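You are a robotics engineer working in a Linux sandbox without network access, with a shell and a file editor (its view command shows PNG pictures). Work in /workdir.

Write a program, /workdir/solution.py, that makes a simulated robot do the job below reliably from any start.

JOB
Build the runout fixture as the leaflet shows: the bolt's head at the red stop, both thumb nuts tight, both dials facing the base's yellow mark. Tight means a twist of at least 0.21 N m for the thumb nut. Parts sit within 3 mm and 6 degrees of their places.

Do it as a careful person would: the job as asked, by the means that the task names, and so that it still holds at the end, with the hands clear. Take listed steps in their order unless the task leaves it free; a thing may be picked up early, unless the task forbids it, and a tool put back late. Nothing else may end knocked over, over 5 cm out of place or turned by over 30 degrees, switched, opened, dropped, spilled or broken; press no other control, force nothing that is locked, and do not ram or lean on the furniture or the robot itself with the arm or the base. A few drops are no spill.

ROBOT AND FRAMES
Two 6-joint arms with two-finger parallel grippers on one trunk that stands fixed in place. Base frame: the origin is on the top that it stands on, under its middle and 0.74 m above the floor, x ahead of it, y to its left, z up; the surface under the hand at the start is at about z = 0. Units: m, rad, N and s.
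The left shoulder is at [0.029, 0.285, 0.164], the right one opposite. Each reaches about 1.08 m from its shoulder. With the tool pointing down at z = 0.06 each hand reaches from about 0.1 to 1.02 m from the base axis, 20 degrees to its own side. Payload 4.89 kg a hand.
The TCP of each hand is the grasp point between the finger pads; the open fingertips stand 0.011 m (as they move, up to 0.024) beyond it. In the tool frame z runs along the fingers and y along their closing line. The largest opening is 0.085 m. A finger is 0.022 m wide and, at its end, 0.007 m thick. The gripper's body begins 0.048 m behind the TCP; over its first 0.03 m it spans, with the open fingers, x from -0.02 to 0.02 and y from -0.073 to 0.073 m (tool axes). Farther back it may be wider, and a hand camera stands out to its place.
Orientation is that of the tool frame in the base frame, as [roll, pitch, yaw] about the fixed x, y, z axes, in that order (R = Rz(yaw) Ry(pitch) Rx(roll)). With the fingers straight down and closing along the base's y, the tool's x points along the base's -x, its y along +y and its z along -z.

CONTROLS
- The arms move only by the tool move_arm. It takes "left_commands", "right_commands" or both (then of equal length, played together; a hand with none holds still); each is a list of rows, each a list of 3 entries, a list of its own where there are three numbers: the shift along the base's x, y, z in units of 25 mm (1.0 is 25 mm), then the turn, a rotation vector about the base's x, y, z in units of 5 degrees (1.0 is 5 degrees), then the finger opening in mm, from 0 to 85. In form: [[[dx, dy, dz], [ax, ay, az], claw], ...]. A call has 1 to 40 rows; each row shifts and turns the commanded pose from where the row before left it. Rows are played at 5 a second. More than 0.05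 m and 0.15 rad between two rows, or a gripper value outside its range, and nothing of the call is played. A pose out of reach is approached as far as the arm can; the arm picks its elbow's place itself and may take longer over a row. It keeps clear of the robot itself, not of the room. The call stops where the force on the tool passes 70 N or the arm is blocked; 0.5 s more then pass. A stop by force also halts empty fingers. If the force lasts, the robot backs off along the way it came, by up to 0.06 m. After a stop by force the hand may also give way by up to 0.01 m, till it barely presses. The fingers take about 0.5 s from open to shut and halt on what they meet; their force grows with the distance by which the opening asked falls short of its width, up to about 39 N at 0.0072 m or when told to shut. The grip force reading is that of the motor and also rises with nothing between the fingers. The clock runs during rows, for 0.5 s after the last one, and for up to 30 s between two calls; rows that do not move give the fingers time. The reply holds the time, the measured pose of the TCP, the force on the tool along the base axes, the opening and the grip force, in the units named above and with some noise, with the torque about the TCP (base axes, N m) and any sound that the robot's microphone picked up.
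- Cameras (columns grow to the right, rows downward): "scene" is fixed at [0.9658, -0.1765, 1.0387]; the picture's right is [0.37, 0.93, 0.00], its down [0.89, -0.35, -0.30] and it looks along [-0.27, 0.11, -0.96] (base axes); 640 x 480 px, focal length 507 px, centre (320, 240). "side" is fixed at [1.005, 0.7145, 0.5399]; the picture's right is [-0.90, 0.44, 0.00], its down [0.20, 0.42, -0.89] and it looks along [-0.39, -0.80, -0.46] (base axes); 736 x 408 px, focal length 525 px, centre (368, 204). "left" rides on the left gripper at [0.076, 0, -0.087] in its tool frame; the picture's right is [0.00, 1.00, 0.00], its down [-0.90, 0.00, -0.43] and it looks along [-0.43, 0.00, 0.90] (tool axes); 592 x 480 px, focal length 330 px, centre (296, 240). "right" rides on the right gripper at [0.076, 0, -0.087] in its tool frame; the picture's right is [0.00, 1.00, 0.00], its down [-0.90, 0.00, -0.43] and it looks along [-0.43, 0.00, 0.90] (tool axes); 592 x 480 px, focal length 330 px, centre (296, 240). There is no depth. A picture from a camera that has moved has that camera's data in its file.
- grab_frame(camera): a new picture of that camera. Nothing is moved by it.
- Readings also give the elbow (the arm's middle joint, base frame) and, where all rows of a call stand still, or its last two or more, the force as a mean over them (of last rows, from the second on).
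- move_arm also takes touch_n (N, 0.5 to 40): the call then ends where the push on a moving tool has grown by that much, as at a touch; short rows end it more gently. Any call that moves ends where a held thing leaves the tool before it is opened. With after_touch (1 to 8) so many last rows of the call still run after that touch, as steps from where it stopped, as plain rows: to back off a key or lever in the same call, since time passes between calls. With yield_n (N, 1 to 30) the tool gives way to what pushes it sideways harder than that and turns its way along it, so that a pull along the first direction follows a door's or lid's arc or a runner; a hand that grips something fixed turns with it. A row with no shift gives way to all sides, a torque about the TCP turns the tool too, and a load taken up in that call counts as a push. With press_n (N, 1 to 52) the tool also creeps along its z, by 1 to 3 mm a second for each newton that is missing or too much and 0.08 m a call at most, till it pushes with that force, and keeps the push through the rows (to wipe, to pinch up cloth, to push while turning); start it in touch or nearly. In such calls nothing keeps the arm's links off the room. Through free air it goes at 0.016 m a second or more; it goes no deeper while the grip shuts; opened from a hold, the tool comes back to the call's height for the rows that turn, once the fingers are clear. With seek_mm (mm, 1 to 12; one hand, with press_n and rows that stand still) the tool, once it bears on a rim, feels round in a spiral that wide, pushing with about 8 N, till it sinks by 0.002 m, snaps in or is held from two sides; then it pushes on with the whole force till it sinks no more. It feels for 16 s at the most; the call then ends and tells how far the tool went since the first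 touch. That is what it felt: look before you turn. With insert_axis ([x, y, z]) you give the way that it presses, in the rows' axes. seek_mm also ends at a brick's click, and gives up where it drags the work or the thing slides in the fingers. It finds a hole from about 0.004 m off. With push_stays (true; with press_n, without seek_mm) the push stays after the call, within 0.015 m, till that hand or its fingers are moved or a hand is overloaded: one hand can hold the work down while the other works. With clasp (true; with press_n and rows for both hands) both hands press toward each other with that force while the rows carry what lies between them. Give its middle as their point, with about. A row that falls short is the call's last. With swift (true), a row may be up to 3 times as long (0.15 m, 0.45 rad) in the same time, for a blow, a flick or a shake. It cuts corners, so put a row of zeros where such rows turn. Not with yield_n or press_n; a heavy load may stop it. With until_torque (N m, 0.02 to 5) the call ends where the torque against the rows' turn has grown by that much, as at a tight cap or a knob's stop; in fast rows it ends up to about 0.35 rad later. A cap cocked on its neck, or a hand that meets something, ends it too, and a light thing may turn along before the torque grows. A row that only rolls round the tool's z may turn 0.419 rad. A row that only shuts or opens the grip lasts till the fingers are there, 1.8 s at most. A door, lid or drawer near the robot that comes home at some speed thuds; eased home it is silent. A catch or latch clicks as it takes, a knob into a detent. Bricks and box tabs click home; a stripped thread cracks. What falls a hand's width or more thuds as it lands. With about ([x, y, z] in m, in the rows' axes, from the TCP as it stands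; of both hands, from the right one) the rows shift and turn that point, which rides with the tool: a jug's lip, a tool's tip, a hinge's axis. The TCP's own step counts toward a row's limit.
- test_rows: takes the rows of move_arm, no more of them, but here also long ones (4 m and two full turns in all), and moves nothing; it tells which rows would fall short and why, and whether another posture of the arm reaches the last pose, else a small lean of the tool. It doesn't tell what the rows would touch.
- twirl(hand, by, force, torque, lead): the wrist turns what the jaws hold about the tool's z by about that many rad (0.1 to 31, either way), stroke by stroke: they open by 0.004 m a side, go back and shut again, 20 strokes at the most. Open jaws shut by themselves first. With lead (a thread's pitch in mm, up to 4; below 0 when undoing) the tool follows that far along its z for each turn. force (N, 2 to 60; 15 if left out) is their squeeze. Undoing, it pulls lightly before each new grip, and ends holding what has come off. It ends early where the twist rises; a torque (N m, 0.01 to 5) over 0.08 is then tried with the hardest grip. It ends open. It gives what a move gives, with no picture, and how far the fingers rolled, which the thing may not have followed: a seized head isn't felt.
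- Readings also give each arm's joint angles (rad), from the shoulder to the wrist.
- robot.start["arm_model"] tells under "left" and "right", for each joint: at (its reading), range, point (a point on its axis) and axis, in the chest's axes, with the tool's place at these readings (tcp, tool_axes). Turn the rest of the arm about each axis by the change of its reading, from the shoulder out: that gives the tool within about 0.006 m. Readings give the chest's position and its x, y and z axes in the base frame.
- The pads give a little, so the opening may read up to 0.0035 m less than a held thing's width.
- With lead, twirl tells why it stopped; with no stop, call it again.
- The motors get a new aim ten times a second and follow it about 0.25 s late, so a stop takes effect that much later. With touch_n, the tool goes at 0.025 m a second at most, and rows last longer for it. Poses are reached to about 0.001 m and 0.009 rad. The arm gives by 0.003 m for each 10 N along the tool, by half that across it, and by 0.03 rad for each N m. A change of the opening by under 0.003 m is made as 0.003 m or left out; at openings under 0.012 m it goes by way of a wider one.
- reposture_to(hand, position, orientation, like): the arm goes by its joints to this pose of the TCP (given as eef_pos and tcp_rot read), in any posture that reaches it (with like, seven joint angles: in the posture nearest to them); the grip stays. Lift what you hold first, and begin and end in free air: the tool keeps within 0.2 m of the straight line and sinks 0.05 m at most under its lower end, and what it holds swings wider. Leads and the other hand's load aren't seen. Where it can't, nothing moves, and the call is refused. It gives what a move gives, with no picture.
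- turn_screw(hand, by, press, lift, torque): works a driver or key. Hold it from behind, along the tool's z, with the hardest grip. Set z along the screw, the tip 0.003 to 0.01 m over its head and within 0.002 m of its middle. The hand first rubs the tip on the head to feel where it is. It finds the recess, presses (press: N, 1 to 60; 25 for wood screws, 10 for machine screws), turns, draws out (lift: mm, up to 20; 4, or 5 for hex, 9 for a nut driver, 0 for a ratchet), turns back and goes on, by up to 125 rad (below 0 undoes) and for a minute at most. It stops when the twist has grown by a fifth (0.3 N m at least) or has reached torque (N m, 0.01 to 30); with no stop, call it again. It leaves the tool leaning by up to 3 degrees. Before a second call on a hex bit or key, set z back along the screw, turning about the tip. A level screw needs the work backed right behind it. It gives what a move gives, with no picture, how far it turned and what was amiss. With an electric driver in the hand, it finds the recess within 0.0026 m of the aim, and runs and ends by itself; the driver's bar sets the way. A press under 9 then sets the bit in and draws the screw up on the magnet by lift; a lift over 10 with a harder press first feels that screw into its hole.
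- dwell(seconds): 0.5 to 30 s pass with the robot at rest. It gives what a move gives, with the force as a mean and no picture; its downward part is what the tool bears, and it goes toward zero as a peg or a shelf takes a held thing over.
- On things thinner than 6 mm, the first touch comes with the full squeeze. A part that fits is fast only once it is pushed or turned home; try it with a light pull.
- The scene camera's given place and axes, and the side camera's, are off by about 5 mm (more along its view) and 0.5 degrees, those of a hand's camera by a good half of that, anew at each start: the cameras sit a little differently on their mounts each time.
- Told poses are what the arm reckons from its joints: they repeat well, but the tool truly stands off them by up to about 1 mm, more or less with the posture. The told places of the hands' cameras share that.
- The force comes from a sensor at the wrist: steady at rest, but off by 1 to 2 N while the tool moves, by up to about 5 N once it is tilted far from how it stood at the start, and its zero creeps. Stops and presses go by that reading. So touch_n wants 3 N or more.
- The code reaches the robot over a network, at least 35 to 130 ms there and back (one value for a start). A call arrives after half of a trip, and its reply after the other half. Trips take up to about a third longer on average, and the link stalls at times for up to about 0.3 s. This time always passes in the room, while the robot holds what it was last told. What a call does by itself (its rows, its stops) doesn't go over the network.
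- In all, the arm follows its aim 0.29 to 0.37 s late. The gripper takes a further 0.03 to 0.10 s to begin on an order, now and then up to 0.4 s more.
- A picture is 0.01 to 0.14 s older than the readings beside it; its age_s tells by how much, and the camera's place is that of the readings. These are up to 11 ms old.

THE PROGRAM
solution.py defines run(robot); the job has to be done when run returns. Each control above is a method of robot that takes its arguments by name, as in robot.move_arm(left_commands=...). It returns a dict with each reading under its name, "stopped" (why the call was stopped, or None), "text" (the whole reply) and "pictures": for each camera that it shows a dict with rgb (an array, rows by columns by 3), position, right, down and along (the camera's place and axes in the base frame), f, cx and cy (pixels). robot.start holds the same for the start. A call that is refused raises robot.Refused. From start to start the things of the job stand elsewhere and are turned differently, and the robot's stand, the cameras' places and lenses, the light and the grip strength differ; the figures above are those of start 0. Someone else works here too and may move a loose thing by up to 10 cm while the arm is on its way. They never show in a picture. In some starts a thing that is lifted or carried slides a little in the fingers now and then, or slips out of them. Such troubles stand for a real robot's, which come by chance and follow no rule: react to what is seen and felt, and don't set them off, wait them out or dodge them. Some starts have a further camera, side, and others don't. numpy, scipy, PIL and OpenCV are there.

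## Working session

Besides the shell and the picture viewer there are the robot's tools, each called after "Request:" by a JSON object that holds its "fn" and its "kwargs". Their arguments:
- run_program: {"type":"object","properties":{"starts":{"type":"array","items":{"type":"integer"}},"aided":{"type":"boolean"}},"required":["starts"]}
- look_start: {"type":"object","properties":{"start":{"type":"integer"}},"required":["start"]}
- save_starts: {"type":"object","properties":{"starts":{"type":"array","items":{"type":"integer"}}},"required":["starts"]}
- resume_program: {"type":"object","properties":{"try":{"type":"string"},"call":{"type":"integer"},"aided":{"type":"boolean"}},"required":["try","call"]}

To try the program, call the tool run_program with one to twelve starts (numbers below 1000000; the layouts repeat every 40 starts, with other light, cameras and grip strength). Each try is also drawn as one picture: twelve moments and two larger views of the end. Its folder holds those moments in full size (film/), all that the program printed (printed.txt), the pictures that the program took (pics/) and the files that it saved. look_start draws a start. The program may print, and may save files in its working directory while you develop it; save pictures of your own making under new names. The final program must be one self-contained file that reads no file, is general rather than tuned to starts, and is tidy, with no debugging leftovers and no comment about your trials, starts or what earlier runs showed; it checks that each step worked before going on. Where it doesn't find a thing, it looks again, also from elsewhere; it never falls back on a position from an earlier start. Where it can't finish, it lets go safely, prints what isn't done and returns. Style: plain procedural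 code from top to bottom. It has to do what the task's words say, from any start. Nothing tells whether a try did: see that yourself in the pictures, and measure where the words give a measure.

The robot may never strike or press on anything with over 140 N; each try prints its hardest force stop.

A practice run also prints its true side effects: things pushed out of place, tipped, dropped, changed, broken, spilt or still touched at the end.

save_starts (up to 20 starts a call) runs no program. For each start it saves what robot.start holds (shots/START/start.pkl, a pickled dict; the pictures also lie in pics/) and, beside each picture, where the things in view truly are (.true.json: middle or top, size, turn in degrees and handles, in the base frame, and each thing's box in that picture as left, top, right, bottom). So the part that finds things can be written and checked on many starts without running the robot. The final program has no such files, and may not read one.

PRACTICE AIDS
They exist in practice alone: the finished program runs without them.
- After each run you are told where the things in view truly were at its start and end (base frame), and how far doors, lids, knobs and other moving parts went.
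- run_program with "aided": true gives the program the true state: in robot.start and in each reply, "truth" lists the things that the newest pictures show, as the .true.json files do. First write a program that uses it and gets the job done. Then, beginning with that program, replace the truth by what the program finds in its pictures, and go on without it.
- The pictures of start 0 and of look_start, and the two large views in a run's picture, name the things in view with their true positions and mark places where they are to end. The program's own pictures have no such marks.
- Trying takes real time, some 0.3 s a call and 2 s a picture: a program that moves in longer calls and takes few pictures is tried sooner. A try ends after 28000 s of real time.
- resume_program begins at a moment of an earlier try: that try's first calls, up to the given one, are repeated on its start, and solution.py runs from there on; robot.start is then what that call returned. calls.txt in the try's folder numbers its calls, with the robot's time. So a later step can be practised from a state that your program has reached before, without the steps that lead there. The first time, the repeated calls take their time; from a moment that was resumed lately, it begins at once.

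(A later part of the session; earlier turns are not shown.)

```bash
cd /workdir; cat src/a_head.py src/b_geom.py src/c_parts.py
```

```text
"""Builds the runout fixture: dowels, risers, vee blocks, stop, bolt, columns, bridge, washers, thumb nuts, dials.

Every part is a small solid model. The hand cameras find a part by fitting its edges in several pictures, a height map
of the bench decides how it can be gripped and carried, and every step is checked by feel and by sight.
Lengths are in metres, except in the tables of shapes, which are in millimetres.
"""
from functools import lru_cache
from types import SimpleNamespace as Record

import cv2
import numpy as np
from scipy.spatial import cKDTree
from scipy.spatial.transform import Rotation

MM = 0.001
EYE = np.eye(4)
X, Y, Z = np.eye(3)


class Trouble(Exception):
    """A step did not work and may be tried again."""


class Stuck(Exception):
    """The job cannot be finished."""


# ---------------------------------------------------------------- frames and solids

def frame(at=(0, 0, 0), turn=(0, 0, 0)):
    """A 4x4 pose from a position and a rotation vector."""
    pose = np.eye(4)
    pose[:3, :3] = Rotation.from_rotvec(turn).as_matrix()
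    pose[:3, 3] = at
    return pose


def shift(x, y, z):
    """A shift in millimetres."""
    return frame(np.array([x, y, z]) * MM)


def spin(axis, degrees):
    return frame(turn=np.radians(degrees) * np.asarray(axis, float))


def moved(pose, by=(0, 0, 0), turn=(0, 0, 0)):
    """The pose turned about its own origin and shifted, both along the outer axes."""
    result = frame(pose[:3, 3] + by, turn)
    result[:3, :3] = result[:3, :3] @ pose[:3, :3]
    return result


def gap(start, end):
    """The shift and the rotation vector that lead from one pose to another."""
    return end[:3, 3] - start[:3, 3], Rotation.from_matrix(end[:3, :3] @ start[:3, :3].T).as_rotvec()


def apply(pose, points):
    return points @ pose[:3, :3].T + pose[:3, 3]


def inverse(pose):
    return np.linalg.inv(pose)


def norm(vectors):
    return np.linalg.norm(vectors, axis=-1)


def unit(vectors):
    return vectors / (norm(vectors)[..., None] + 1e-12)


def degrees_between(a, b):
    return np.degrees(np.arccos(np.clip(unit(a) @ unit(b), -1, 1)))


def steps(low, high, most):
    return np.linspace(low, high, int(np.ceil((high - low) / most)) + 1)


def lattice(*axes):
    return np.stack(np.meshgrid(*axes, indexing="ij"), -1).reshape(-1, len(axes))


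def rectangle(length, width, x=0, y=0):
    return np.array([[1, -1], [1, 1], [-1, 1], [-1, -1]]) * [length / 2, width / 2] + [x, y]


def circle(diameter, x=0, y=0, sides=24):
    angle = np.arange(sides) * 2 * np.pi / sides
    return np.c_[np.cos(angle), np.sin(angle)] * diameter * 0.502 + [x, y]


def edge_samples(a, b, one, other, smooth, pitch):
    """Points along an edge; each row holds place, direction, the two face normals and whether it is rounded."""
    count = max(1, round(norm(b - a) / pitch))
    points = a + (np.arange(count)[:, None] + 0.5) / count * (b - a)
    return np.c_[points * MM, np.tile(np.r_[unit(b - a), one, other, smooth], (count, 1))]


def placed_edges(edges, place):
    turned = edges[:, 3:12].reshape(-1, 3) @ place[:3, :3].T
    return np.c_[apply(place, edges[:, :3]), turned.reshape(-1, 9), edges[:, 12]]


def prism(outline, low, high, place=EYE, pitch=2.5, skin=1.5):
    """A convex solid: an anticlockwise outline drawn along z. With many sides it counts as round."""
    outline = np.asarray(outline, float)
    foot, top = (np.c_[outline, np.full(len(outline), z)] for z in (low, high))
    sides = unit(np.cross(np.roll(foot, -1, 0) - foot, Z))
    edges, points = [], []
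    for i, side in enumerate(sides):
        j = (i + 1) % len(sides)
        edges += [edge_samples(foot[i], foot[j], side, -Z, 0, pitch), edge_samples(top[i], top[j], side, Z, 0, pitch),
                  edge_samples(foot[j], top[j], side, sides[j], len(sides) > 8, pitch)]
        length = norm(foot[j] - foot[i])
        wall = lattice(steps(0, length, skin), steps(0, high - low, skin))
        points.append(foot[i] + wall[:, :1] / length * (foot[j] - foot[i]) + wall[:, 1:] * Z)
    offsets = (sides * foot).sum(1)
    cap = lattice(*(steps(a, b, skin) for a, b in zip(outline.min(0), outline.max(0))), [low, high])
    points.append(cap[(cap @ sides.T <= offsets + 1e-6).all(1)])
    normals = np.vstack([sides, Z, -Z]) @ place[:3, :3].T
    return Record(normals=normals, offsets=np.r_[offsets, high, -low] * MM + normals @ place[:3, 3],
                  edges=placed_edges(np.vstack(edges), place), skin=apply(place, np.vstack(points) * MM),
                  corners=apply(place, np.vstack([foot, top]) * MM))


def block(xs, ys, zs, **options):
    return prism(rectangle(abs(xs[1] - xs[0]), abs(ys[1] - ys[0]), np.mean(xs), np.mean(ys)), *sorted(zs), **options)


def mark(outline, z, facing=1, place=EYE, pitch=2.5):
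    """The rim of a hole or a label on a flat face."""
    points = np.c_[outline, np.full(len(outline), z)]
    edges = [edge_samples(a, b, facing * Z, facing * Z, 0, pitch) for a, b in zip(points, np.roll(points, -1, 0))]
    return placed_edges(np.vstack(edges), place)


def depth_in(solid, points):
    return (solid.offsets - points @ solid.normals.T).min(-1)


def shape(solids, marks=()):
    """Solids joined into one model, without the edges that lie in the joints."""
    edges = list(marks)
    for solid in solids:
        own = solid.edges
        keep = np.ones(len(own), bool)
        for other in solids:
            if other is not solid:
                for side in (-1, 1):
                    keep &= depth_in(other, own[:, :3] + side * 0.2 * MM * unit(own[:, 6:9] - own[:, 9:12])) < 0
        edges.append(own[keep])
    skin = np.vstack([solid.skin for solid in solids])
    return Record(solids=solids, edges=np.vstack(edges), skin=skin, radius=norm(skin).max(),
                  corners=np.vstack([solid.corners for solid in solids]))


def screened(points, eye, solids):
    """Which of the points are hidden from the eye by one of the solids."""
    hidden = np.zeros(len(points), bool)
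    for solid in solids:
        near = solid.offsets - 0.25 * MM - points @ solid.normals.T
        far = solid.offsets - 0.25 * MM - solid.normals @ eye
        crossing = near / (near - far + 1e-12)
        enter = np.where(near < 0, np.where(far < 0, 2, crossing), 0).max(1)
        leave = np.where(far < 0, crossing, 1).min(1)
        hidden |= enter < leave
    return hidden


# ---------------------------------------------------------------- the kit

ALONG_X = spin(Y, 90) @ spin(Z, 90)
ALONG_Y = spin(X, -90)
MAT_TOP, BASE_TOP = 10, 30


def rod(diameter, low, high, x=0, y=0, place=EYE, **options):
    return prism(circle(diameter, x, y, 24 if diameter > 15 else 16), low, high, place, **options)


def holes(diameter, places, z, facing=1):
    return [mark(circle(diameter, x, y, 24 if diameter > 15 else 16), z, facing) for x, y in places]


def through_holes(diameter, places, half):
    return holes(diameter, places, half) + holes(diameter, places, -half, -1)


def ring(outer, inner, height):
    return shape([rod(outer, 0, height)], holes(inner, [(0, 0)], height))


PAIR = [(0, -20), (0, 20)]
BASE = shape([block((-45, 45), (-155, 155), (MAT_TOP, BASE_TOP))],
             holes(13.4, [(20, 62), (-20, 62), (20, -62), (-20, -62), (0, -100)], BASE_TOP)
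             + [mark(rectangle(21.6, 21.6, 0, y), BASE_TOP) for y in (-130, 130)])
DOWEL = shape([rod(12, -15.7, 15.7), rod(9.6, -17, 17)])
RISER = shape([block((-15, 15), (-32, 32), (-6, 6))], through_holes(13.7, PAIR, 6))
VEE = shape([prism([(0, -14), (32, -14), (32, 14), (14.5, 14), (0, -0.5)], -15, 15, ALONG_X),
             prism([(0, -14), (0, -0.5), (-14.5, 14), (-32, 14), (-32, -14)], -15, 15, ALONG_X)],
            holes(13.7, PAIR, -14, -1))
VEE.edges = VEE.edges[(abs(VEE.edges[:, 3]) < 0.9) | (abs(VEE.edges[:, 1]) > MM)]
VEE.edges[(abs(VEE.edges[:, 3]) > 0.9) & (abs(VEE.edges[:, 1]) < 20 * MM), 12] = 1
STOP = shape([rod(14, -20, 31.2), rod(12.4, -32, 32)])
BOLT = shape([rod(15.7, -75, 83.3, place=ALONG_Y), rod(12, 83.3, 85, place=ALONG_Y), rod(22, -85, -84.2, place=ALONG_Y),
              prism(circle(27.4, sides=6), -84.2, -75.6, ALONG_Y)])
COLUMN = shape([block((-10, 10), (-10, 10), (-55, 27)), rod(10, 27, 53.5), rod(8.4, 53.5, 55)])
BRIDGE = shape([block((-15, 15), (-145, 145), (-6, 6))],
               through_holes(11, [(0, -130), (0, 130)], 6) + through_holes(8.7, [(0, -33), (0, 33)], 6))
WASHER = shape([rod(26, -2, 2)], through_holes(11, [(0, 0)], 2))
NUT = shape([rod(28, -3, 8), rod(18, -8, -3)], through_holes(11.5, [(0, 0)], 8))
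DIAL = shape([rod(*step, place=ALONG_X) for step in ((49.7, -9, -8), (51.8, -8, 6), (53.8, 6, 8.8), (47.3, 8.8, 10.6))]
             + [rod(7, 25.5, 35), rod(11.6, -31, -25.5), rod(8, -48.7, -31), rod(4, -67, -48.7)])
STEM = Record(solids=DIAL.solids, radius=DIAL.radius, edges=DIAL.edges[norm(DIAL.edges[:, 1:3]) > 27.5 * MM])
POST = ring(22, 9, 40)
LEAN = spin(Y, -30)
LEAFLET = shape([block((-3, 0), (-213, 213), (0, 306), place=LEAN), block((-187, -5), (-213, 213), (0, 3), skin=3)]
                + [prism([(-5, 0), (-125, 208), (-180, 0)], y - 2, y + 2, spin(X, 90), skin=3) for y in (-130, 130)],
                [mark(rectangle(404, height, 0, 141), 0, 1, LEAN @ ALONG_X) for height in (266, 89)])
LEAFLET.edges = LEAFLET.edges[apply(inverse(LEAN), LEAFLET.edges[:, :3])[:, 0] > -MM]

# The mat and its holders, in the bench frame: the base's middle at table height, x toward its yellow mark.
MAT = (-73, 213), (-358, 358)
RINGS = [(x, -195) for x in (-5, 55, 115, 175)]
POSTS = [(-15, 225), (-15, 315)]
SOCKETS = [(100, 197), (170, 197)]
PEGS = [(100, 265), (170, 265)]
HOLDERS = ([(shape([block(*MAT, (0, MAT_TOP))]), EYE), (BASE, EYE)]
           + [(ring(22, 14, 10), shift(x, y, MAT_TOP)) for x, y in RINGS + [(-35, -262)]]
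           + [(POST, shift(x, y, MAT_TOP)) for x, y in POSTS]
           + [(shape([block((-16, 16), (-16, 16), (0, 14))]), shift(x, y, MAT_TOP)) for x, y in SOCKETS]
           + [(shape([rod(18, 0, 8), rod(9, 8, 12)]), shift(x, y, MAT_TOP)) for x, y in PEGS]
           + [(shape([block((-22, 22), (-6, 6), (0, 14))]), shift(105, y, MAT_TOP)) for y in (-87, 87)]
           + [(shape([block((-15, 15), (-6, 6), (0, 15))]), shift(175, y, MAT_TOP)) for y in (-48, 48)])


def hold(place, width, across, up, cost=0):
    """A place for the pads: they close along the place's y and should cover the patch in its x and z."""
    return Record(place=place, width=width, cost=cost, patch=apply(place, lattice(steps(*across, 2), [0], steps(*up, 1)) * MM))


def kind(model, count, sure, rests, fold, flips, holds, homes=()):
    """sure: the least score of a true fit. rests: the model's axes that point up when it lies still. fold: how many
    turns about z look alike (24: round). flips: whether it is the same upside down. homes: its places in holders."""
    turns = [spin(Z, 360 * k / fold) for k in range(fold)]
    return Record(model=model, count=count, sure=sure, rests=rests, round=fold == 24, turns=turns, holds=holds,
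                  homes=homes, alike=turns + [spin(Y, 180) @ turn for turn in turns if flips])


CROSS = spin(Z, 90)
KINDS = {
    "bridge": kind(BRIDGE, 1, 0.4, [Z], 2, True, [hold(CROSS, 30, (-11, 11), (-5, 6))], [shift(105, 0, 24)]),
    "bolt": kind(BOLT, 1, 0.3, [Z], 1, True, [hold(CROSS, 16, (-11, 11), (-6, 6))], [shift(175, 0, 26)]),
    "column": kind(COLUMN, 2, 0.3, [Z, X], 4, False, [hold(EYE, 20, (-10, 10), (3, 27))],
                   [shift(x, y, 65) for x, y in SOCKETS]),
    "stop": kind(STOP, 1, 0.35, [Z, X], 24, False, [hold(EYE, 14, (0, 0), (12, 32)), hold(ALONG_Y, 64, (-4, 4), (-4, 4), 2)],
                 [shift(-35, -262, 42)]),
    "washer": kind(WASHER, 2, 0.38, [Z], 24, True, [hold(EYE, 26, (0, 0), (-3.5, 2))], [shift(x, y, 20) for x, y in PEGS]),
    "dial": kind(DIAL, 2, 0.3, [X, -X], 1, False, [hold(shift(0.9, 0, 0) @ CROSS, 19, (-11, 11), (-4, 24), -1), hold(EYE, 8, (-5, 5), (-50, -36), 4)]
                 + [hold(spin(X, turn), 54, (-9, 9), (-2, 2), (turn / 50) ** 2) for turn in range(-45, 46, 15)],
                 [shift(x, y, 81) @ spin(Z, yaw) for x, y in POSTS for yaw in range(0, 180, 15)]),
    "riser": kind(RISER, 2, 0.4, [Z, X], 2, True, [hold(CROSS, 30, (-11, 11), (-3.5, 6)), hold(EYE, 64, (-11, 11), (-3.5, 6)),
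                                                   hold(shift(0, 21, 0) @ CROSS, 30, (-11, 11), (-3.5, 6), 3)]),
    "vee": kind(VEE, 2, 0.33, [Z, X, -Z, Y], 2, False, [hold(CROSS, 30, (-11, 11), (-10, 0)), hold(EYE, 64, (-11, 11), (-6, 12)),
                                                        hold(shift(0, 21, 0) @ CROSS, 30, (-10, 10), (-6, 12), 3)]),
    "nut": kind(NUT, 2, 0.36, [Z, X, -Z], 24, False, [hold(EYE, 28, (0, 0), (-3, 8))]),
    "dowel": kind(DOWEL, 4, 0.27, [Z, X], 24, True, [hold(EYE, 12, (0, 0), (1, 16)), hold(ALONG_Y, 34, (-4, 4), (-4, 4), 2)],
                  [shift(x, y, 27) for x, y in RINGS]),
}
PERCHES = {"dial": [unit(Y + 0.45 * Z)]}  # further axes that may point up
LOOK_ALIKE = {"vee": [spin(Y, turn) for turn in (-20, 20, 90, 180, 270)],
              "nut": [spin(Y, 180), spin(Y, 180) @ shift(0, 0, -5)],
              "column": [shift(0, 0, z) @ spin(Y, turn) for z in (-28, 0, 28) for turn in (0, 180)],
              "dial": [spin(X, turn) for turn in range(6, 360, 6)] + [spin(a, turn) for a in (Y, Z) for turn in (-12, 12)]}

# The leaflet's steps in their order, each with the pose in which the part is to end.
STEPS = ([("dowel", shift(x, y, 35)) for y in (-62, 62) for x in (-20, 20)]
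         + [("riser", shift(0, y, 36) @ CROSS) for y in (-62, 62)]
         + [("vee", shift(0, y, 56) @ CROSS) for y in (-62, 62)]
         + [("stop", shift(0, -100, 50)), ("bolt", shift(0, -7.7, 67))]
         + [("column", shift(0, y, 73)) for y in (-130, 130)]
         + [("bridge", shift(0, 0, 106))]
         + [("washer", shift(0, y, 114)) for y in (-130, 130)]
         + [("nut", shift(0, y, 124)) for y in (-130, 130)]
         + [("dial", shift(0, y, 143)) for y in (-33, 33)])
```

```bash
cd /workdir; cat src/d_see.py src/e_find.py
```

```text
# ---------------------------------------------------------------- fitting models to pictures

SLOPE = np.float32(1 / 4096)  # the unit in which colour slopes are stored


def sharpened(image):
    """The image, sharpened if its clearest edges are soft."""
    fine, coarse = (cv2.dilate(np.hypot(cv2.Sobel(grey, -1, 1, 0), cv2.Sobel(grey, -1, 0, 1)), None)
                    for grey in (image.mean(2), cv2.GaussianBlur(image.mean(2), (0, 0), 1.5)))
    sharpness = np.median((fine / (coarse + 1))[coarse >= np.percentile(coarse, 98)])
    return image + float(np.clip(1.8 * (2.2 - sharpness), 0, 1.2)) * (image - cv2.GaussianBlur(image, (0, 0), 1.2))


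def make_view(picture, pose, blinds=()):
    """A picture with its camera pose, its colour slopes and the solids of the hand that block the sight."""
    image = cv2.GaussianBlur(sharpened(picture["rgb"].astype(np.float32)), (0, 0), 0.6)
    level = cv2.GaussianBlur(image.mean(2), (0, 0), 4)[..., None] + 25
    view = Record(rgb=picture["rgb"], pose=pose, f=picture["f"], centre=np.array([picture["cx"], picture["cy"]]) - 0.5,
                  slopes=[np.int16(np.rint(cv2.Sobel(image, -1, *order) / (8 * SLOPE * level))) for order in ((1, 0), (0, 1))],
                  open=np.zeros(image.shape[:2], np.uint8))
    view.open[4:-4, 4:-4] = 1
    for outline in blinds:
        cv2.fillConvexPoly(view.open, cv2.convexHull(np.int32(view.f * outline + view.centre)), 0)
    return view


def project(view, points):
    local = (points - view.pose[:3, 3]) @ view.pose[:3, :3]
    return view.f * local[..., :2] / np.maximum(local[..., 2:], 0.01) + view.centre


def pixel_values(image, pixels):
    column, row = np.moveaxis(np.rint(pixels).astype(int), -1, 0)
    return image[np.clip(row, 0, image.shape[0] - 1), np.clip(column, 0, image.shape[1] - 1)]


def visible_edges(view, model, pose, others=()):
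    """The model's edge points that the camera can see, in the outer frame."""
    eye = apply(inverse(pose), view.pose[:3, 3])
    edges = model.edges
    ray = unit(eye - edges[:, :3])
    one, other = (ray * edges[:, 6:9]).sum(1), (ray * edges[:, 9:12]).sum(1)
    edges = edges[np.where(edges[:, 12] > 0, one * other < 0, np.maximum(one, other) > 0.05)]
    edges = placed_edges(edges[~screened(edges[:, :3], eye, model.solids)], pose)
    edges = edges[pixel_values(view.open, project(view, edges[:, :3])) > 0]
    for thing in others:
        back = inverse(thing.pose)
        edges = edges[~screened(apply(back, edges[:, :3]), apply(back, view.pose[:3, 3]), thing.model.solids)]
    return edges


def match_edges(view, edges, reach):
    """For each edge point: how its pixel moves across the edge per metre, how far off the nearest picture edge is,
    and how clear that is (0 to 1)."""
    points = edges[:, :3]
    pixels = project(view, points)
    along = unit(project(view, points + 0.1 * MM * edges[:, 3:6]) - pixels)
    across = along[:, ::-1] * [1, -1]
    offsets = np.arange(-np.ceil(4 * reach) - 1, np.ceil(4 * reach) + 2) / 2
    probes = (pixels[:, None] + offsets[:, None] * across[:, None]).astype(np.float32)
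    right, down = (cv2.remap(slope, probes, None, cv2.INTER_CUBIC) * SLOPE for slope in view.slopes)
    strength = (norm(right * across[:, None, :1] + down * across[:, None, 1:])
                - 0.8 * norm(right * along[:, None, :1] + down * along[:, None, 1:]))
    middle = np.maximum(strength[:, 1:-1], 0)
    peaks = (middle >= strength[:, :-2]) & (middle > strength[:, 2:])
    worth = peaks * middle / (middle + 0.08) * np.exp(-0.5 * (offsets[1:-1] / reach) ** 2)
    best = worth.argmax(1)
    a, b, c = (strength[np.arange(len(best)), best + k] for k in range(3))
    miss = offsets[best + 1] + 0.5 * np.clip(0.5 * (a - c) / (a - 2 * b + c - 1e-9), -1, 1)
    depth = (points - view.pose[:3, 3]) @ view.pose[:3, 2]
    pull = np.c_[view.f * across, -(across * (pixels - view.centre)).sum(1)] / depth[:, None]
    return pull @ view.pose[:3, :3].T, miss, worth.max(1)


def robust_step(rows, misses, worth, reach, stiffness):
    """The least-squares step that explains the misses, with far-off matches counting little."""
    step = np.zeros(rows.shape[1])
    for _ in range(4):
        weighted = rows.T * worth / (1 + (2 * (misses - rows @ step) / reach) ** 2)
        step = np.linalg.solve(weighted @ rows + np.diag(stiffness), weighted @ misses)
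    return step


def fit(model, pose, views, others=(), reaches=(4, 3, 2, 1.5, 1, 1), freedom=np.eye(6)):
    """Moves the model onto the pictures' edges, along the given mixtures of shift and turn.
    Returns the pose and a score from 0 to 1."""
    score = 0
    for reach in reaches:
        matches = []
        for view in views:
            edges = visible_edges(view, model, pose, others)
            if len(edges):
                pull, miss, worth = match_edges(view, edges, reach)
                matches.append(np.c_[pull, np.cross(edges[:, :3] - pose[:3, 3], pull), miss, worth])
        if not matches:
            return pose, 0
        matches = np.vstack(matches)
        stiffness = freedom ** 2 @ np.repeat([1, model.radius ** 2], 3) / (1.5 * MM) ** 2
        step = robust_step(matches[:, :6] @ freedom.T, matches[:, 6], matches[:, 7], reach, stiffness) @ freedom
        pose = moved(pose, step[:3], step[3:])
        score = matches[:, 7].sum() / (len(matches) + 10)
    return pose, score


def snapshot(view, model, pose, others):
    """A model made of the edges that this picture shows clearly, just where it shows them."""
    edges = visible_edges(view, model, pose, others)
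    if len(edges):
        pull, miss, worth = match_edges(view, edges, 2)
        edges[:, :3] += pull * (miss / (pull ** 2).sum(1))[:, None]
        edges[:, 6:] = np.r_[-view.pose[:3, 2], -view.pose[:3, 2], 0]
        edges = edges[worth > 0.25]
    return Record(edges=placed_edges(edges, inverse(pose)), solids=[], radius=model.radius)


def calibrate(views, tools, mount, base):
    """Fits the camera's place on the hand and the base's place, given the tool poses of views of the base."""
    for reach in (10, 8, 6, 4, 3, 2, 1.5, 1, 1):
        matches = []
        for view, tool in zip(views, tools):
            view.pose = tool @ mount
            edges = visible_edges(view, BASE, base)
            edges = edges[edges[:, 2] > base[2, 3] + (BASE_TOP - 0.5) * MM]
            pull, miss, worth = match_edges(view, edges, reach)
            camera = [-part @ tool[:3, :3] for part in (pull, np.cross(edges[:, :3] - view.pose[:3, 3], pull))]
            matches.append(np.c_[np.hstack(camera), pull, np.cross(edges[:, :3] - base[:3, 3], pull)[:, 2], miss, worth])
        matches = np.vstack(matches)
        step = robust_step(matches[:, :10], matches[:, 10], matches[:, 11], reach, np.full(10, 1e3))
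        mount, base = moved(mount, step[:3], step[3:6]), moved(base, step[6:9], step[9] * Z)
    return mount, base, matches[:, 11].mean()


# ---------------------------------------------------------------- searching for models

CELL = 2.5 * MM
BINS = 8


def edge_pixels(view, known):
    """Rays through the picture's edge points that the known things do not explain, rays through points a little
    farther along those edges, and their clearness."""
    explained = 1 - view.open
    for other in known:
        column, row = np.rint(project(view, visible_edges(view, other.model, other.pose)[:, :3])).astype(int).T
        explained[row, column] = 1
        if other.model is LEAFLET:
            cv2.fillConvexPoly(explained, cv2.convexHull(np.int32(project(view, apply(other.pose, LEAFLET.corners)))), 1)
    explained = cv2.dilate(explained, np.ones((5, 5), np.uint8))
    right, down = (slope * SLOPE for slope in view.slopes)
    xx, xy, yy = (cv2.GaussianBlur((a * b).sum(2), (0, 0), 0.7) for a, b in ((right, right), (right, down), (down, down)))
    strength = np.hypot(xx - yy, 2 * xy) ** 0.5
    row, column = np.nonzero((strength > 0.025) & (explained == 0))
    angle = np.arctan2(2 * xy[row, column], (xx - yy)[row, column]) / 2
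    pixels, across, strength_here = np.c_[column, row], np.c_[np.cos(angle), np.sin(angle)], strength[row, column]
    ridge = strength_here >= np.maximum(pixel_values(strength, pixels + across), pixel_values(strength, pixels - across))
    rays = [np.c_[(p[ridge] - view.centre) / view.f, np.ones(ridge.sum())] @ view.pose[:3, :3].T
            for p in (pixels, pixels + across[:, ::-1] * [1, -1])]
    return rays[0], rays[1], (strength_here / (strength_here + 0.08))[ridge]


def direction_bin(vectors):
    return np.arctan2(vectors[:, 1], vectors[:, 0]) / np.pi * BINS


def edge_volume(views, low, high, top, known=()):
    """For each height, direction and place: how well the pictures agree on a level edge there (0 to 255)."""
    size = np.ceil((high - low) / CELL).astype(int)
    cells = lattice(*map(np.arange, size)) * CELL + low
    rays = [edge_pixels(view, known) for view in views]
    volume = np.zeros((int(top / CELL) + 1, BINS, *size), np.uint8)
    for layer in range(len(volume)):
        total, seen = np.zeros((*size, BINS), np.float32), np.full(len(cells), 0.5, np.float32)
        for view, (first, second, worth) in zip(views, rays):
            eye = view.pose[:3, 3]
            here, ahead = (eye[:2] + (layer * CELL - eye[2]) * ray[:, :2] / ray[:, 2:] for ray in (first, second))
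            index = np.rint((here - low) / CELL).astype(int)
            inside = ((index >= 0) & (index < size)).all(1) & (first[:, 2] < 0)
            direction = np.floor(direction_bin(ahead - here)[inside]).astype(int)
            votes = np.zeros_like(total)
            for turn in (0, 1):
                np.maximum.at(votes, (*index[inside].T, (direction + turn) % BINS), worth[inside])
            total += votes + cv2.dilate(votes, np.ones((3, 3), np.uint8))
            seen += pixel_values(view.open, project(view, np.c_[cells, np.full(len(cells), layer * CELL)]))
        volume[layer] = np.moveaxis(total * 127 / seen.reshape(*size, 1), 2, 0)
    return volume


def template(model, pose):
    """The volume's cells, from the model's middle, where its edges show from above."""
    edges = placed_edges(model.edges, pose)
    one, other = edges[:, 8], edges[:, 11]
    edges = edges[np.where(edges[:, 12] > 0, one * other < 0, np.maximum(one, other) > 0.3) & (abs(edges[:, 5]) < 0.75)]
    back = inverse(pose)
    edges = edges[~screened(apply(back, edges[:, :3]), apply(back, Z), model.solids)]
    edges = edges[::len(edges) // 60 + 1]
    return np.rint([edges[:, 2] / CELL, direction_bin(edges[:, 3:5]), *edges[:, :2].T / CELL]).astype(int)


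def search(model, attitudes, volume, low, count):
    """The best places for the model in any of the attitudes (poses that fix its turn and height)."""
    rim = int(model.radius / CELL) + 2
    size = volume.shape[2:]
    windows = np.lib.stride_tricks.sliding_window_view(np.pad(volume, [(0, 0), (0, 0), (rim, rim), (rim, rim)]), size, (2, 3))
    best, choice = np.zeros(size, np.float32), np.zeros(size, int)
    for number, attitude in enumerate(attitudes):
        layer, direction, x, y = template(model, attitude)
        keep = layer < len(volume)
        score = windows[layer[keep], direction[keep] % BINS, x[keep] + rim, y[keep] + rim].sum(0, np.uint16)
        score = score * np.float32(1 / (keep.sum() + 4))
        choice[score > best] = number
        np.maximum(best, score, out=best)
    peaks = np.argwhere(best == cv2.dilate(best, np.ones((5, 5), np.uint8)))
    peaks = peaks[np.argsort(-best[tuple(peaks.T)])[:count]]
    return [moved(attitudes[choice[tuple(peak)]], np.r_[low + peak * CELL, 0]) for peak in peaks]


# ---------------------------------------------------------------- telling what lies where

FLAT = np.eye(6)[[0, 1, 5]]
UNDER_MAT = block(*MAT, (-100, MAT_TOP), pitch=999, skin=999)
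NUDGES = [nudge for axis in (X, Y, Z, -X, -Y, -Z) for nudge in (frame(3 * MM * axis), spin(axis, 8), spin(axis, 24))]
TABLE_LOW, TABLE_HIGH = np.array([-0.26, -0.52]), np.array([0.30, 0.52])


def thing(name, model, pose, state):
    """state: fixed (not a part), loose, held, or set (in its final place)."""
    return Record(name=name, model=model, pose=pose, state=state, tight=False)


def near(things, point, reach, but=None):
    return [t for t in things if t is not but and t.state != "held" and norm(t.pose[:3, 3] - point) < reach + t.model.radius]


def views_of(views, point, most=7):
    showing = [view for view in views if pixel_values(view.open, project(view, point))]
    return sorted(showing, key=lambda view: norm(view.pose[:3, 3] - point))[:most]


def turn_between(start, end):
    axis = np.cross(start, end)
    return np.radians(degrees_between(start, end)) * (unit(axis) if norm(axis) > 1e-6 else Y)


def resting(model, pose, floor):
    """The pose moved up or down till the model's lowest point is at the floor's height."""
    return moved(pose, (floor * MM - apply(pose, model.corners)[:, 2].min()) * Z)


def attitudes(sort, rest, tilts, floors):
    """The ways in which a part can lie on floors of these heights with that axis up, level or leaning."""
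    poses = []
    for tilt in tilts if sort.model.radius < 0.08 else (0,):
        ways = 1 if not tilt else 2 if sort.round else round(0.4 * tilt)
        for way in range(ways):
            lean = spin(Y, tilt) @ spin(Z, 360 * way / ways) @ frame(turn=turn_between(rest, Z))
            step = 360 if sort.round and lean[2, 2] ** 2 > 0.99 else min(15, 0.4 / sort.model.radius)
            poses += [resting(sort.model, spin(Z, yaw) @ lean, floor) for yaw in np.arange(0, 360, step) for floor in floors]
    return poses


def levelled(sort, pose):
    """The nearest pose in which the part sits in a holder or lies flat, or None."""
    for home in sort.homes:
        if norm(home[:3, 3] - pose[:3, 3]) < 4 * MM and abs(pose[2, 2]) > 0.95:
            pose = moved(pose, turn=turn_between(pose[:3, 2], np.sign(pose[2, 2]) * Z))
            return moved(pose, (home[2, 3] - pose[2, 3]) * Z)
    ups = [pose[:3, :3] @ turn[:3, :3] @ rest for rest in sort.rests for turn in sort.alike]
    if sort.round and len(sort.rests) > 1:
        ups.append(unit(Z - pose[2, 2] * pose[:3, 2]))
    up = max(ups, key=lambda axis: axis[2])
    pose = moved(pose, turn=turn_between(up, Z))
    flat = min((resting(sort.model, pose, floor) for floor in (0, MAT_TOP, BASE_TOP)), key=lambda p: abs(p[2, 3] - pose[2, 3]))
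    return flat if degrees_between(up, Z) < 20 and abs(flat[2, 3] - pose[2, 3]) < 3 * MM else None


def dial_side(pose, views):
    """Above zero where the views say that the dial's printed face is where the pose has it, below zero where not."""
    votes = 0
    disc = np.vstack([circle(diameter, sides=60) for diameter in range(4, 44, 2)]) * MM
    for view in views:
        facing = unit(view.pose[:3, 3] - pose[:3, 3]) @ pose[:3, 0]
        pixels = project(view, apply(pose, np.c_[np.full(len(disc), np.sign(facing) * 9.5 * MM), disc]))
        if abs(facing) > 0.4 and pixel_values(view.open, pixels).mean() > 0.9:
            colours = pixel_values(cv2.GaussianBlur(view.rgb, (0, 0), 0.8), pixels).astype(float)
            red = (colours[:, 0] - colours[:, 1]) / (colours.mean(1) + 25)
            needle = np.clip((np.percentile(red, 99.5) - np.median(red)) / 0.035 - 1, -1, 2)
            votes += facing * (needle + np.clip((np.median(colours) - 170) / 100, -0.7, 0.7))
    return votes


def intrusion(name, pose, others):
    """What is taken off a part's score for reaching into the table, the mat or a holder."""
    corners = apply(pose, KINDS[name].model.corners)
    sunk = max(-corners[:, 2].min(), depth_in(UNDER_MAT, corners).max())
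    return np.clip(30 * (sunk - MM) + 0.18 * overlaps(name, pose, [t for t in others if t.name == "holder"]), 0, 0.15)


def touches(model, pose, others):
    points = apply(pose, model.skin[::5])
    return any(depth_in(solid, apply(inverse(t.pose), points)).max() > -2.5 * MM for t in others for solid in t.model.solids)


def may_lean(model, pose, others):
    """Whether the model is at the mat's edge or touches one of the other things."""
    inland = depth_in(UNDER_MAT, apply(pose, model.skin[::5]) * [1, 1, 0] - 0.05 * Z)
    return inland.min() < 2 * MM and inland.max() > -2 * MM or touches(model, pose, others)


def best_fit(model, guesses, views, others=(), **options):
    return max((fit(model, guess, views, others, **options) for guess in guesses), key=lambda found: found[1])


def fit_part(name, pose, views, things, thorough=False):
    """Fits a part near a guess. Poses that reach into the table, the mat or a holder count less, and a level pose is
    taken where it explains the pictures about as well as a leaning one."""
    sort, nudges = KINDS[name], NUDGES if thorough else []
    views = views_of(views, pose[:3, 3])
    others = [t for t in near(things, pose[:3, 3], sort.model.radius + 0.04) if t.model is not HOLDERS[0][0]]

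    def best(guesses, **options):
        fits = [fit(sort.model, guess, views, others, **options) for guess in guesses]
        return max(((p, s - intrusion(name, p, others)) for p, s in fits), key=lambda found: found[1])

    pose, score = best([pose], reaches=(6,) * thorough + (4, 3, 2, 1.5, 1, 1))
    for _ in range(4 if thorough else 2 * (name in LOOK_ALIKE and score > sort.sure - 0.1)):
        rivals = sorted((pose @ other for other in LOOK_ALIKE.get(name, ())), key=lambda p: -fit(sort.model, p, views, (), (2,))[1])
        rival, rival_score = best(rivals[:5] + [pose @ nudge for nudge in nudges])
        if rival_score < score + 0.003:
            break
        pose, score = rival, rival_score
    if name == "dial" and dial_side(pose, views) < 0:
        pose, score = best([pose @ spin(Z, 180) @ nudge for nudge in [EYE] + nudges])
    flat = levelled(sort, pose)
    if flat is not None:
        flat, flat_score = best([shift(*by, 0) @ flat for by in lattice(*[(-1.5, 0, 1.5) if thorough else (0,)] * 2)], freedom=FLAT)
        if flat_score > score - (0.05 if may_lean(sort.model, pose, others) else 0.12):
            pose, score = flat, max(score, flat_score)
    if sort.round and abs(pose[2, 2]) < 0.9999:
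        level = unit(np.cross(Z, pose[:3, 2]))
        pose[:3, :2] = np.c_[np.cross(level, pose[:3, 2]), level]
    return pose, score


def is_started(pose, seat):
    """Whether a part at this pose is in line with a seat and in it, though perhaps not all the way."""
    by = gap(seat, pose)[0]
    return norm(by[:2]) < 3 * MM and -3 * MM < by[2] < 10.5 * MM


def overlaps(name, pose, things):
    """Whether a part at this pose would reach into the table or into a known thing, its own seat aside."""
    sort = KINDS[name]
    points = apply(pose, sort.model.skin[::7])
    seats = [*sort.homes, *(goal for step, goal in STEPS if step == name)]
    seated = any(is_started(pose, seat) for seat in seats)
    inside = points[:, 2] < -3 * MM
    for other in near(things, pose[:3, 3], sort.model.radius):
        if other.state == "loose" or other.name == name or not seated:
            local = apply(inverse(other.pose), points)
            for solid in other.model.solids:
                inside |= depth_in(solid, local) > (-MM if other.model is LEAFLET else 1.5 * MM)
            if other.state != "fixed" and norm(other.pose[:3, 3] - pose[:3, 3]) < 8 * MM:
                return True
    return inside.mean() > 0.04


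def floats(model, pose, things):
    return apply(pose, model.corners)[:, 2].min() > 0.034 and not touches(model, pose, near(things, pose[:3, 3], model.radius))


def others_than(job, part):
    return [t for t in job.things if t is not part]


def forget(job, part, why):
    """Strikes a part off the map, so that it is looked for again, and believed less readily at the same spot."""
    job.things = others_than(job, part)
    job.doubted.append(part)
    job.searches = [(part.pose[:3, 3], 60), (None, 0.03), (part.pose[:3, 3], 15)]
    return Trouble(f"the {part.name} {why}")


def missing(job, name):
    return KINDS[name].count - sum(t.name == name for t in job.things)


def accept(job, guesses, views, surer):
    """Adds the guesses that fit best as loose parts, while parts of their kind are missing. Returns the near misses."""
    fits = [(name, *fit_part(name, pose, views, job.things)) for name, pose in guesses if not overlaps(name, pose, job.things)]
    doubts = [KINDS[name].sure - score + 0.03 * sum(t.name == name and norm(gap(t.pose, pose)[0]) < 8 * MM for t in job.doubted)
              for name, pose, score in fits]
    for (name, pose, _), doubt in sorted(zip(fits, doubts), key=lambda pair: pair[1]):
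        model = KINDS[name].model
        if doubt < -surer and missing(job, name) and not (overlaps(name, pose, job.things) or floats(model, pose, job.things)):
            note("found", name, pose, pose, KINDS[name].sure - doubt)  # dev
            job.things.append(thing(name, model, pose, "loose"))
    return [(name, pose) for (name, pose, _), doubt in zip(fits, doubts) if doubt < 0.03 and missing(job, name)]


def identify(job, views, low=TABLE_LOW, high=TABLE_HIGH, floors=(0, MAT_TOP)):
    """Looks in the views for the parts whose place is not known: in their holders and places first, then anywhere."""
    begun = STEPS[:sum(t.state == "set" for t in job.things) + 2]
    likely, guesses = [(name, home) for name, sort in KINDS.items() for home in sort.homes] + begun, []
    for tilts, surer in ((0,), 0.08), ((0, 15, 30, 45), 0):
        accept(job, [(name, pose) for name, pose in likely if missing(job, name)], views, max(surer, 0.03))
        wanted = [name for name in KINDS if missing(job, name)]
        if wanted:
            volume = edge_volume(views, low, high, 0.06 + max(floors) * MM, [t for t in job.things if t.state != "held"])
            guesses += [(name, pose) for name in wanted for rest in KINDS[name].rests + PERCHES.get(name, [])
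                        for pose in search(KINDS[name].model, attitudes(KINDS[name], rest, tilts, floors), volume, low, 16)]
            guesses = accept(job, guesses, views, surer)


def identify_perched(job, views):
    """Looks for a dial that leans in a post or in the bridge with only its plunger in the hole."""
    for corners, floor in ([(-0.07, 0.17), (0.04, 0.37)], 33), ([(-0.06, -0.09), (0.06, 0.09)], 95):
        if missing(job, "dial"):
            low, high = np.array(corners)
            volume = edge_volume(views, low, high, (floor + 105) * MM, job.things)
            poses = search(DIAL, attitudes(KINDS["dial"], Z, (10, 20), (floor,)), volume, low, 4)
            accept(job, [("dial", pose) for pose in poses], views, 0.03)


def find_base(view):
    low, high = np.array([0.25, -0.4]), np.array([0.75, 0.4])
    volume = edge_volume([view], low, high, 0.035)
    guesses = search(BASE, [spin(Z, yaw) for yaw in range(-30, 31, 2)], volume, low, 5)
    return best_fit(BASE, guesses, [view], freedom=FLAT)


def find_leaflet(view):
    low, high = np.array([-0.32, -0.45]), np.array([-0.05, 0.45])
    guesses = search(LEAFLET, [spin(Z, yaw) for yaw in range(-20, 21)], edge_volume([view], low, high, 0.27), low, 6)
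    pose, _ = best_fit(LEAFLET, guesses, [view], freedom=FLAT)
    return best_fit(LEAFLET, [pose @ shift(0, y, 0) for y in range(-30, 31, 6)], [view], freedom=FLAT)


def find_clutter(views):
    """Points that fill the big, brightly coloured things beside the mat, such as cloths."""
    xs, ys, zs = steps(-0.45, 0.3, 0.01), steps(-0.8, 0.8, 0.01), steps(0.01, 0.14, 0.01)
    points = lattice(xs, ys, zs)
    border = lattice(steps(-0.05, 0.2, 0.01), [-0.38, 0.38], [0])
    colours = [cv2.cvtColor(cv2.medianBlur(view.rgb, 7), cv2.COLOR_RGB2HSV).astype(int) for view in views]
    wood = np.median(np.concatenate([pixel_values(hsv, project(view, border))[pixel_values(view.open, project(view, border)) > 0, 0]
                                     for view, hsv in zip(views, colours)]))
    votes, seen = np.zeros((2, len(points)))
    for view, hsv in zip(views, colours):
        vivid = (abs((hsv[..., 0] - wood + 90) % 180 - 90) > 5) & (hsv[..., 1] > 85)
        pixels = project(view, points)
        seen += pixel_values(view.open, pixels)
        votes += pixel_values(view.open * vivid, pixels)
    full = (votes >= np.maximum(2, 0.7 * seen)) & (abs(points[:, 1]) > MAT[1][1] * MM - 0.05)
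    full = np.logical_and.accumulate(full.reshape(len(xs), len(ys), len(zs)), 2)
    full &= cv2.morphologyEx(np.uint8(full[..., 0]), cv2.MORPH_OPEN, np.ones((5, 5), np.uint8))[..., None] > 0
    return points[full.ravel()]
```

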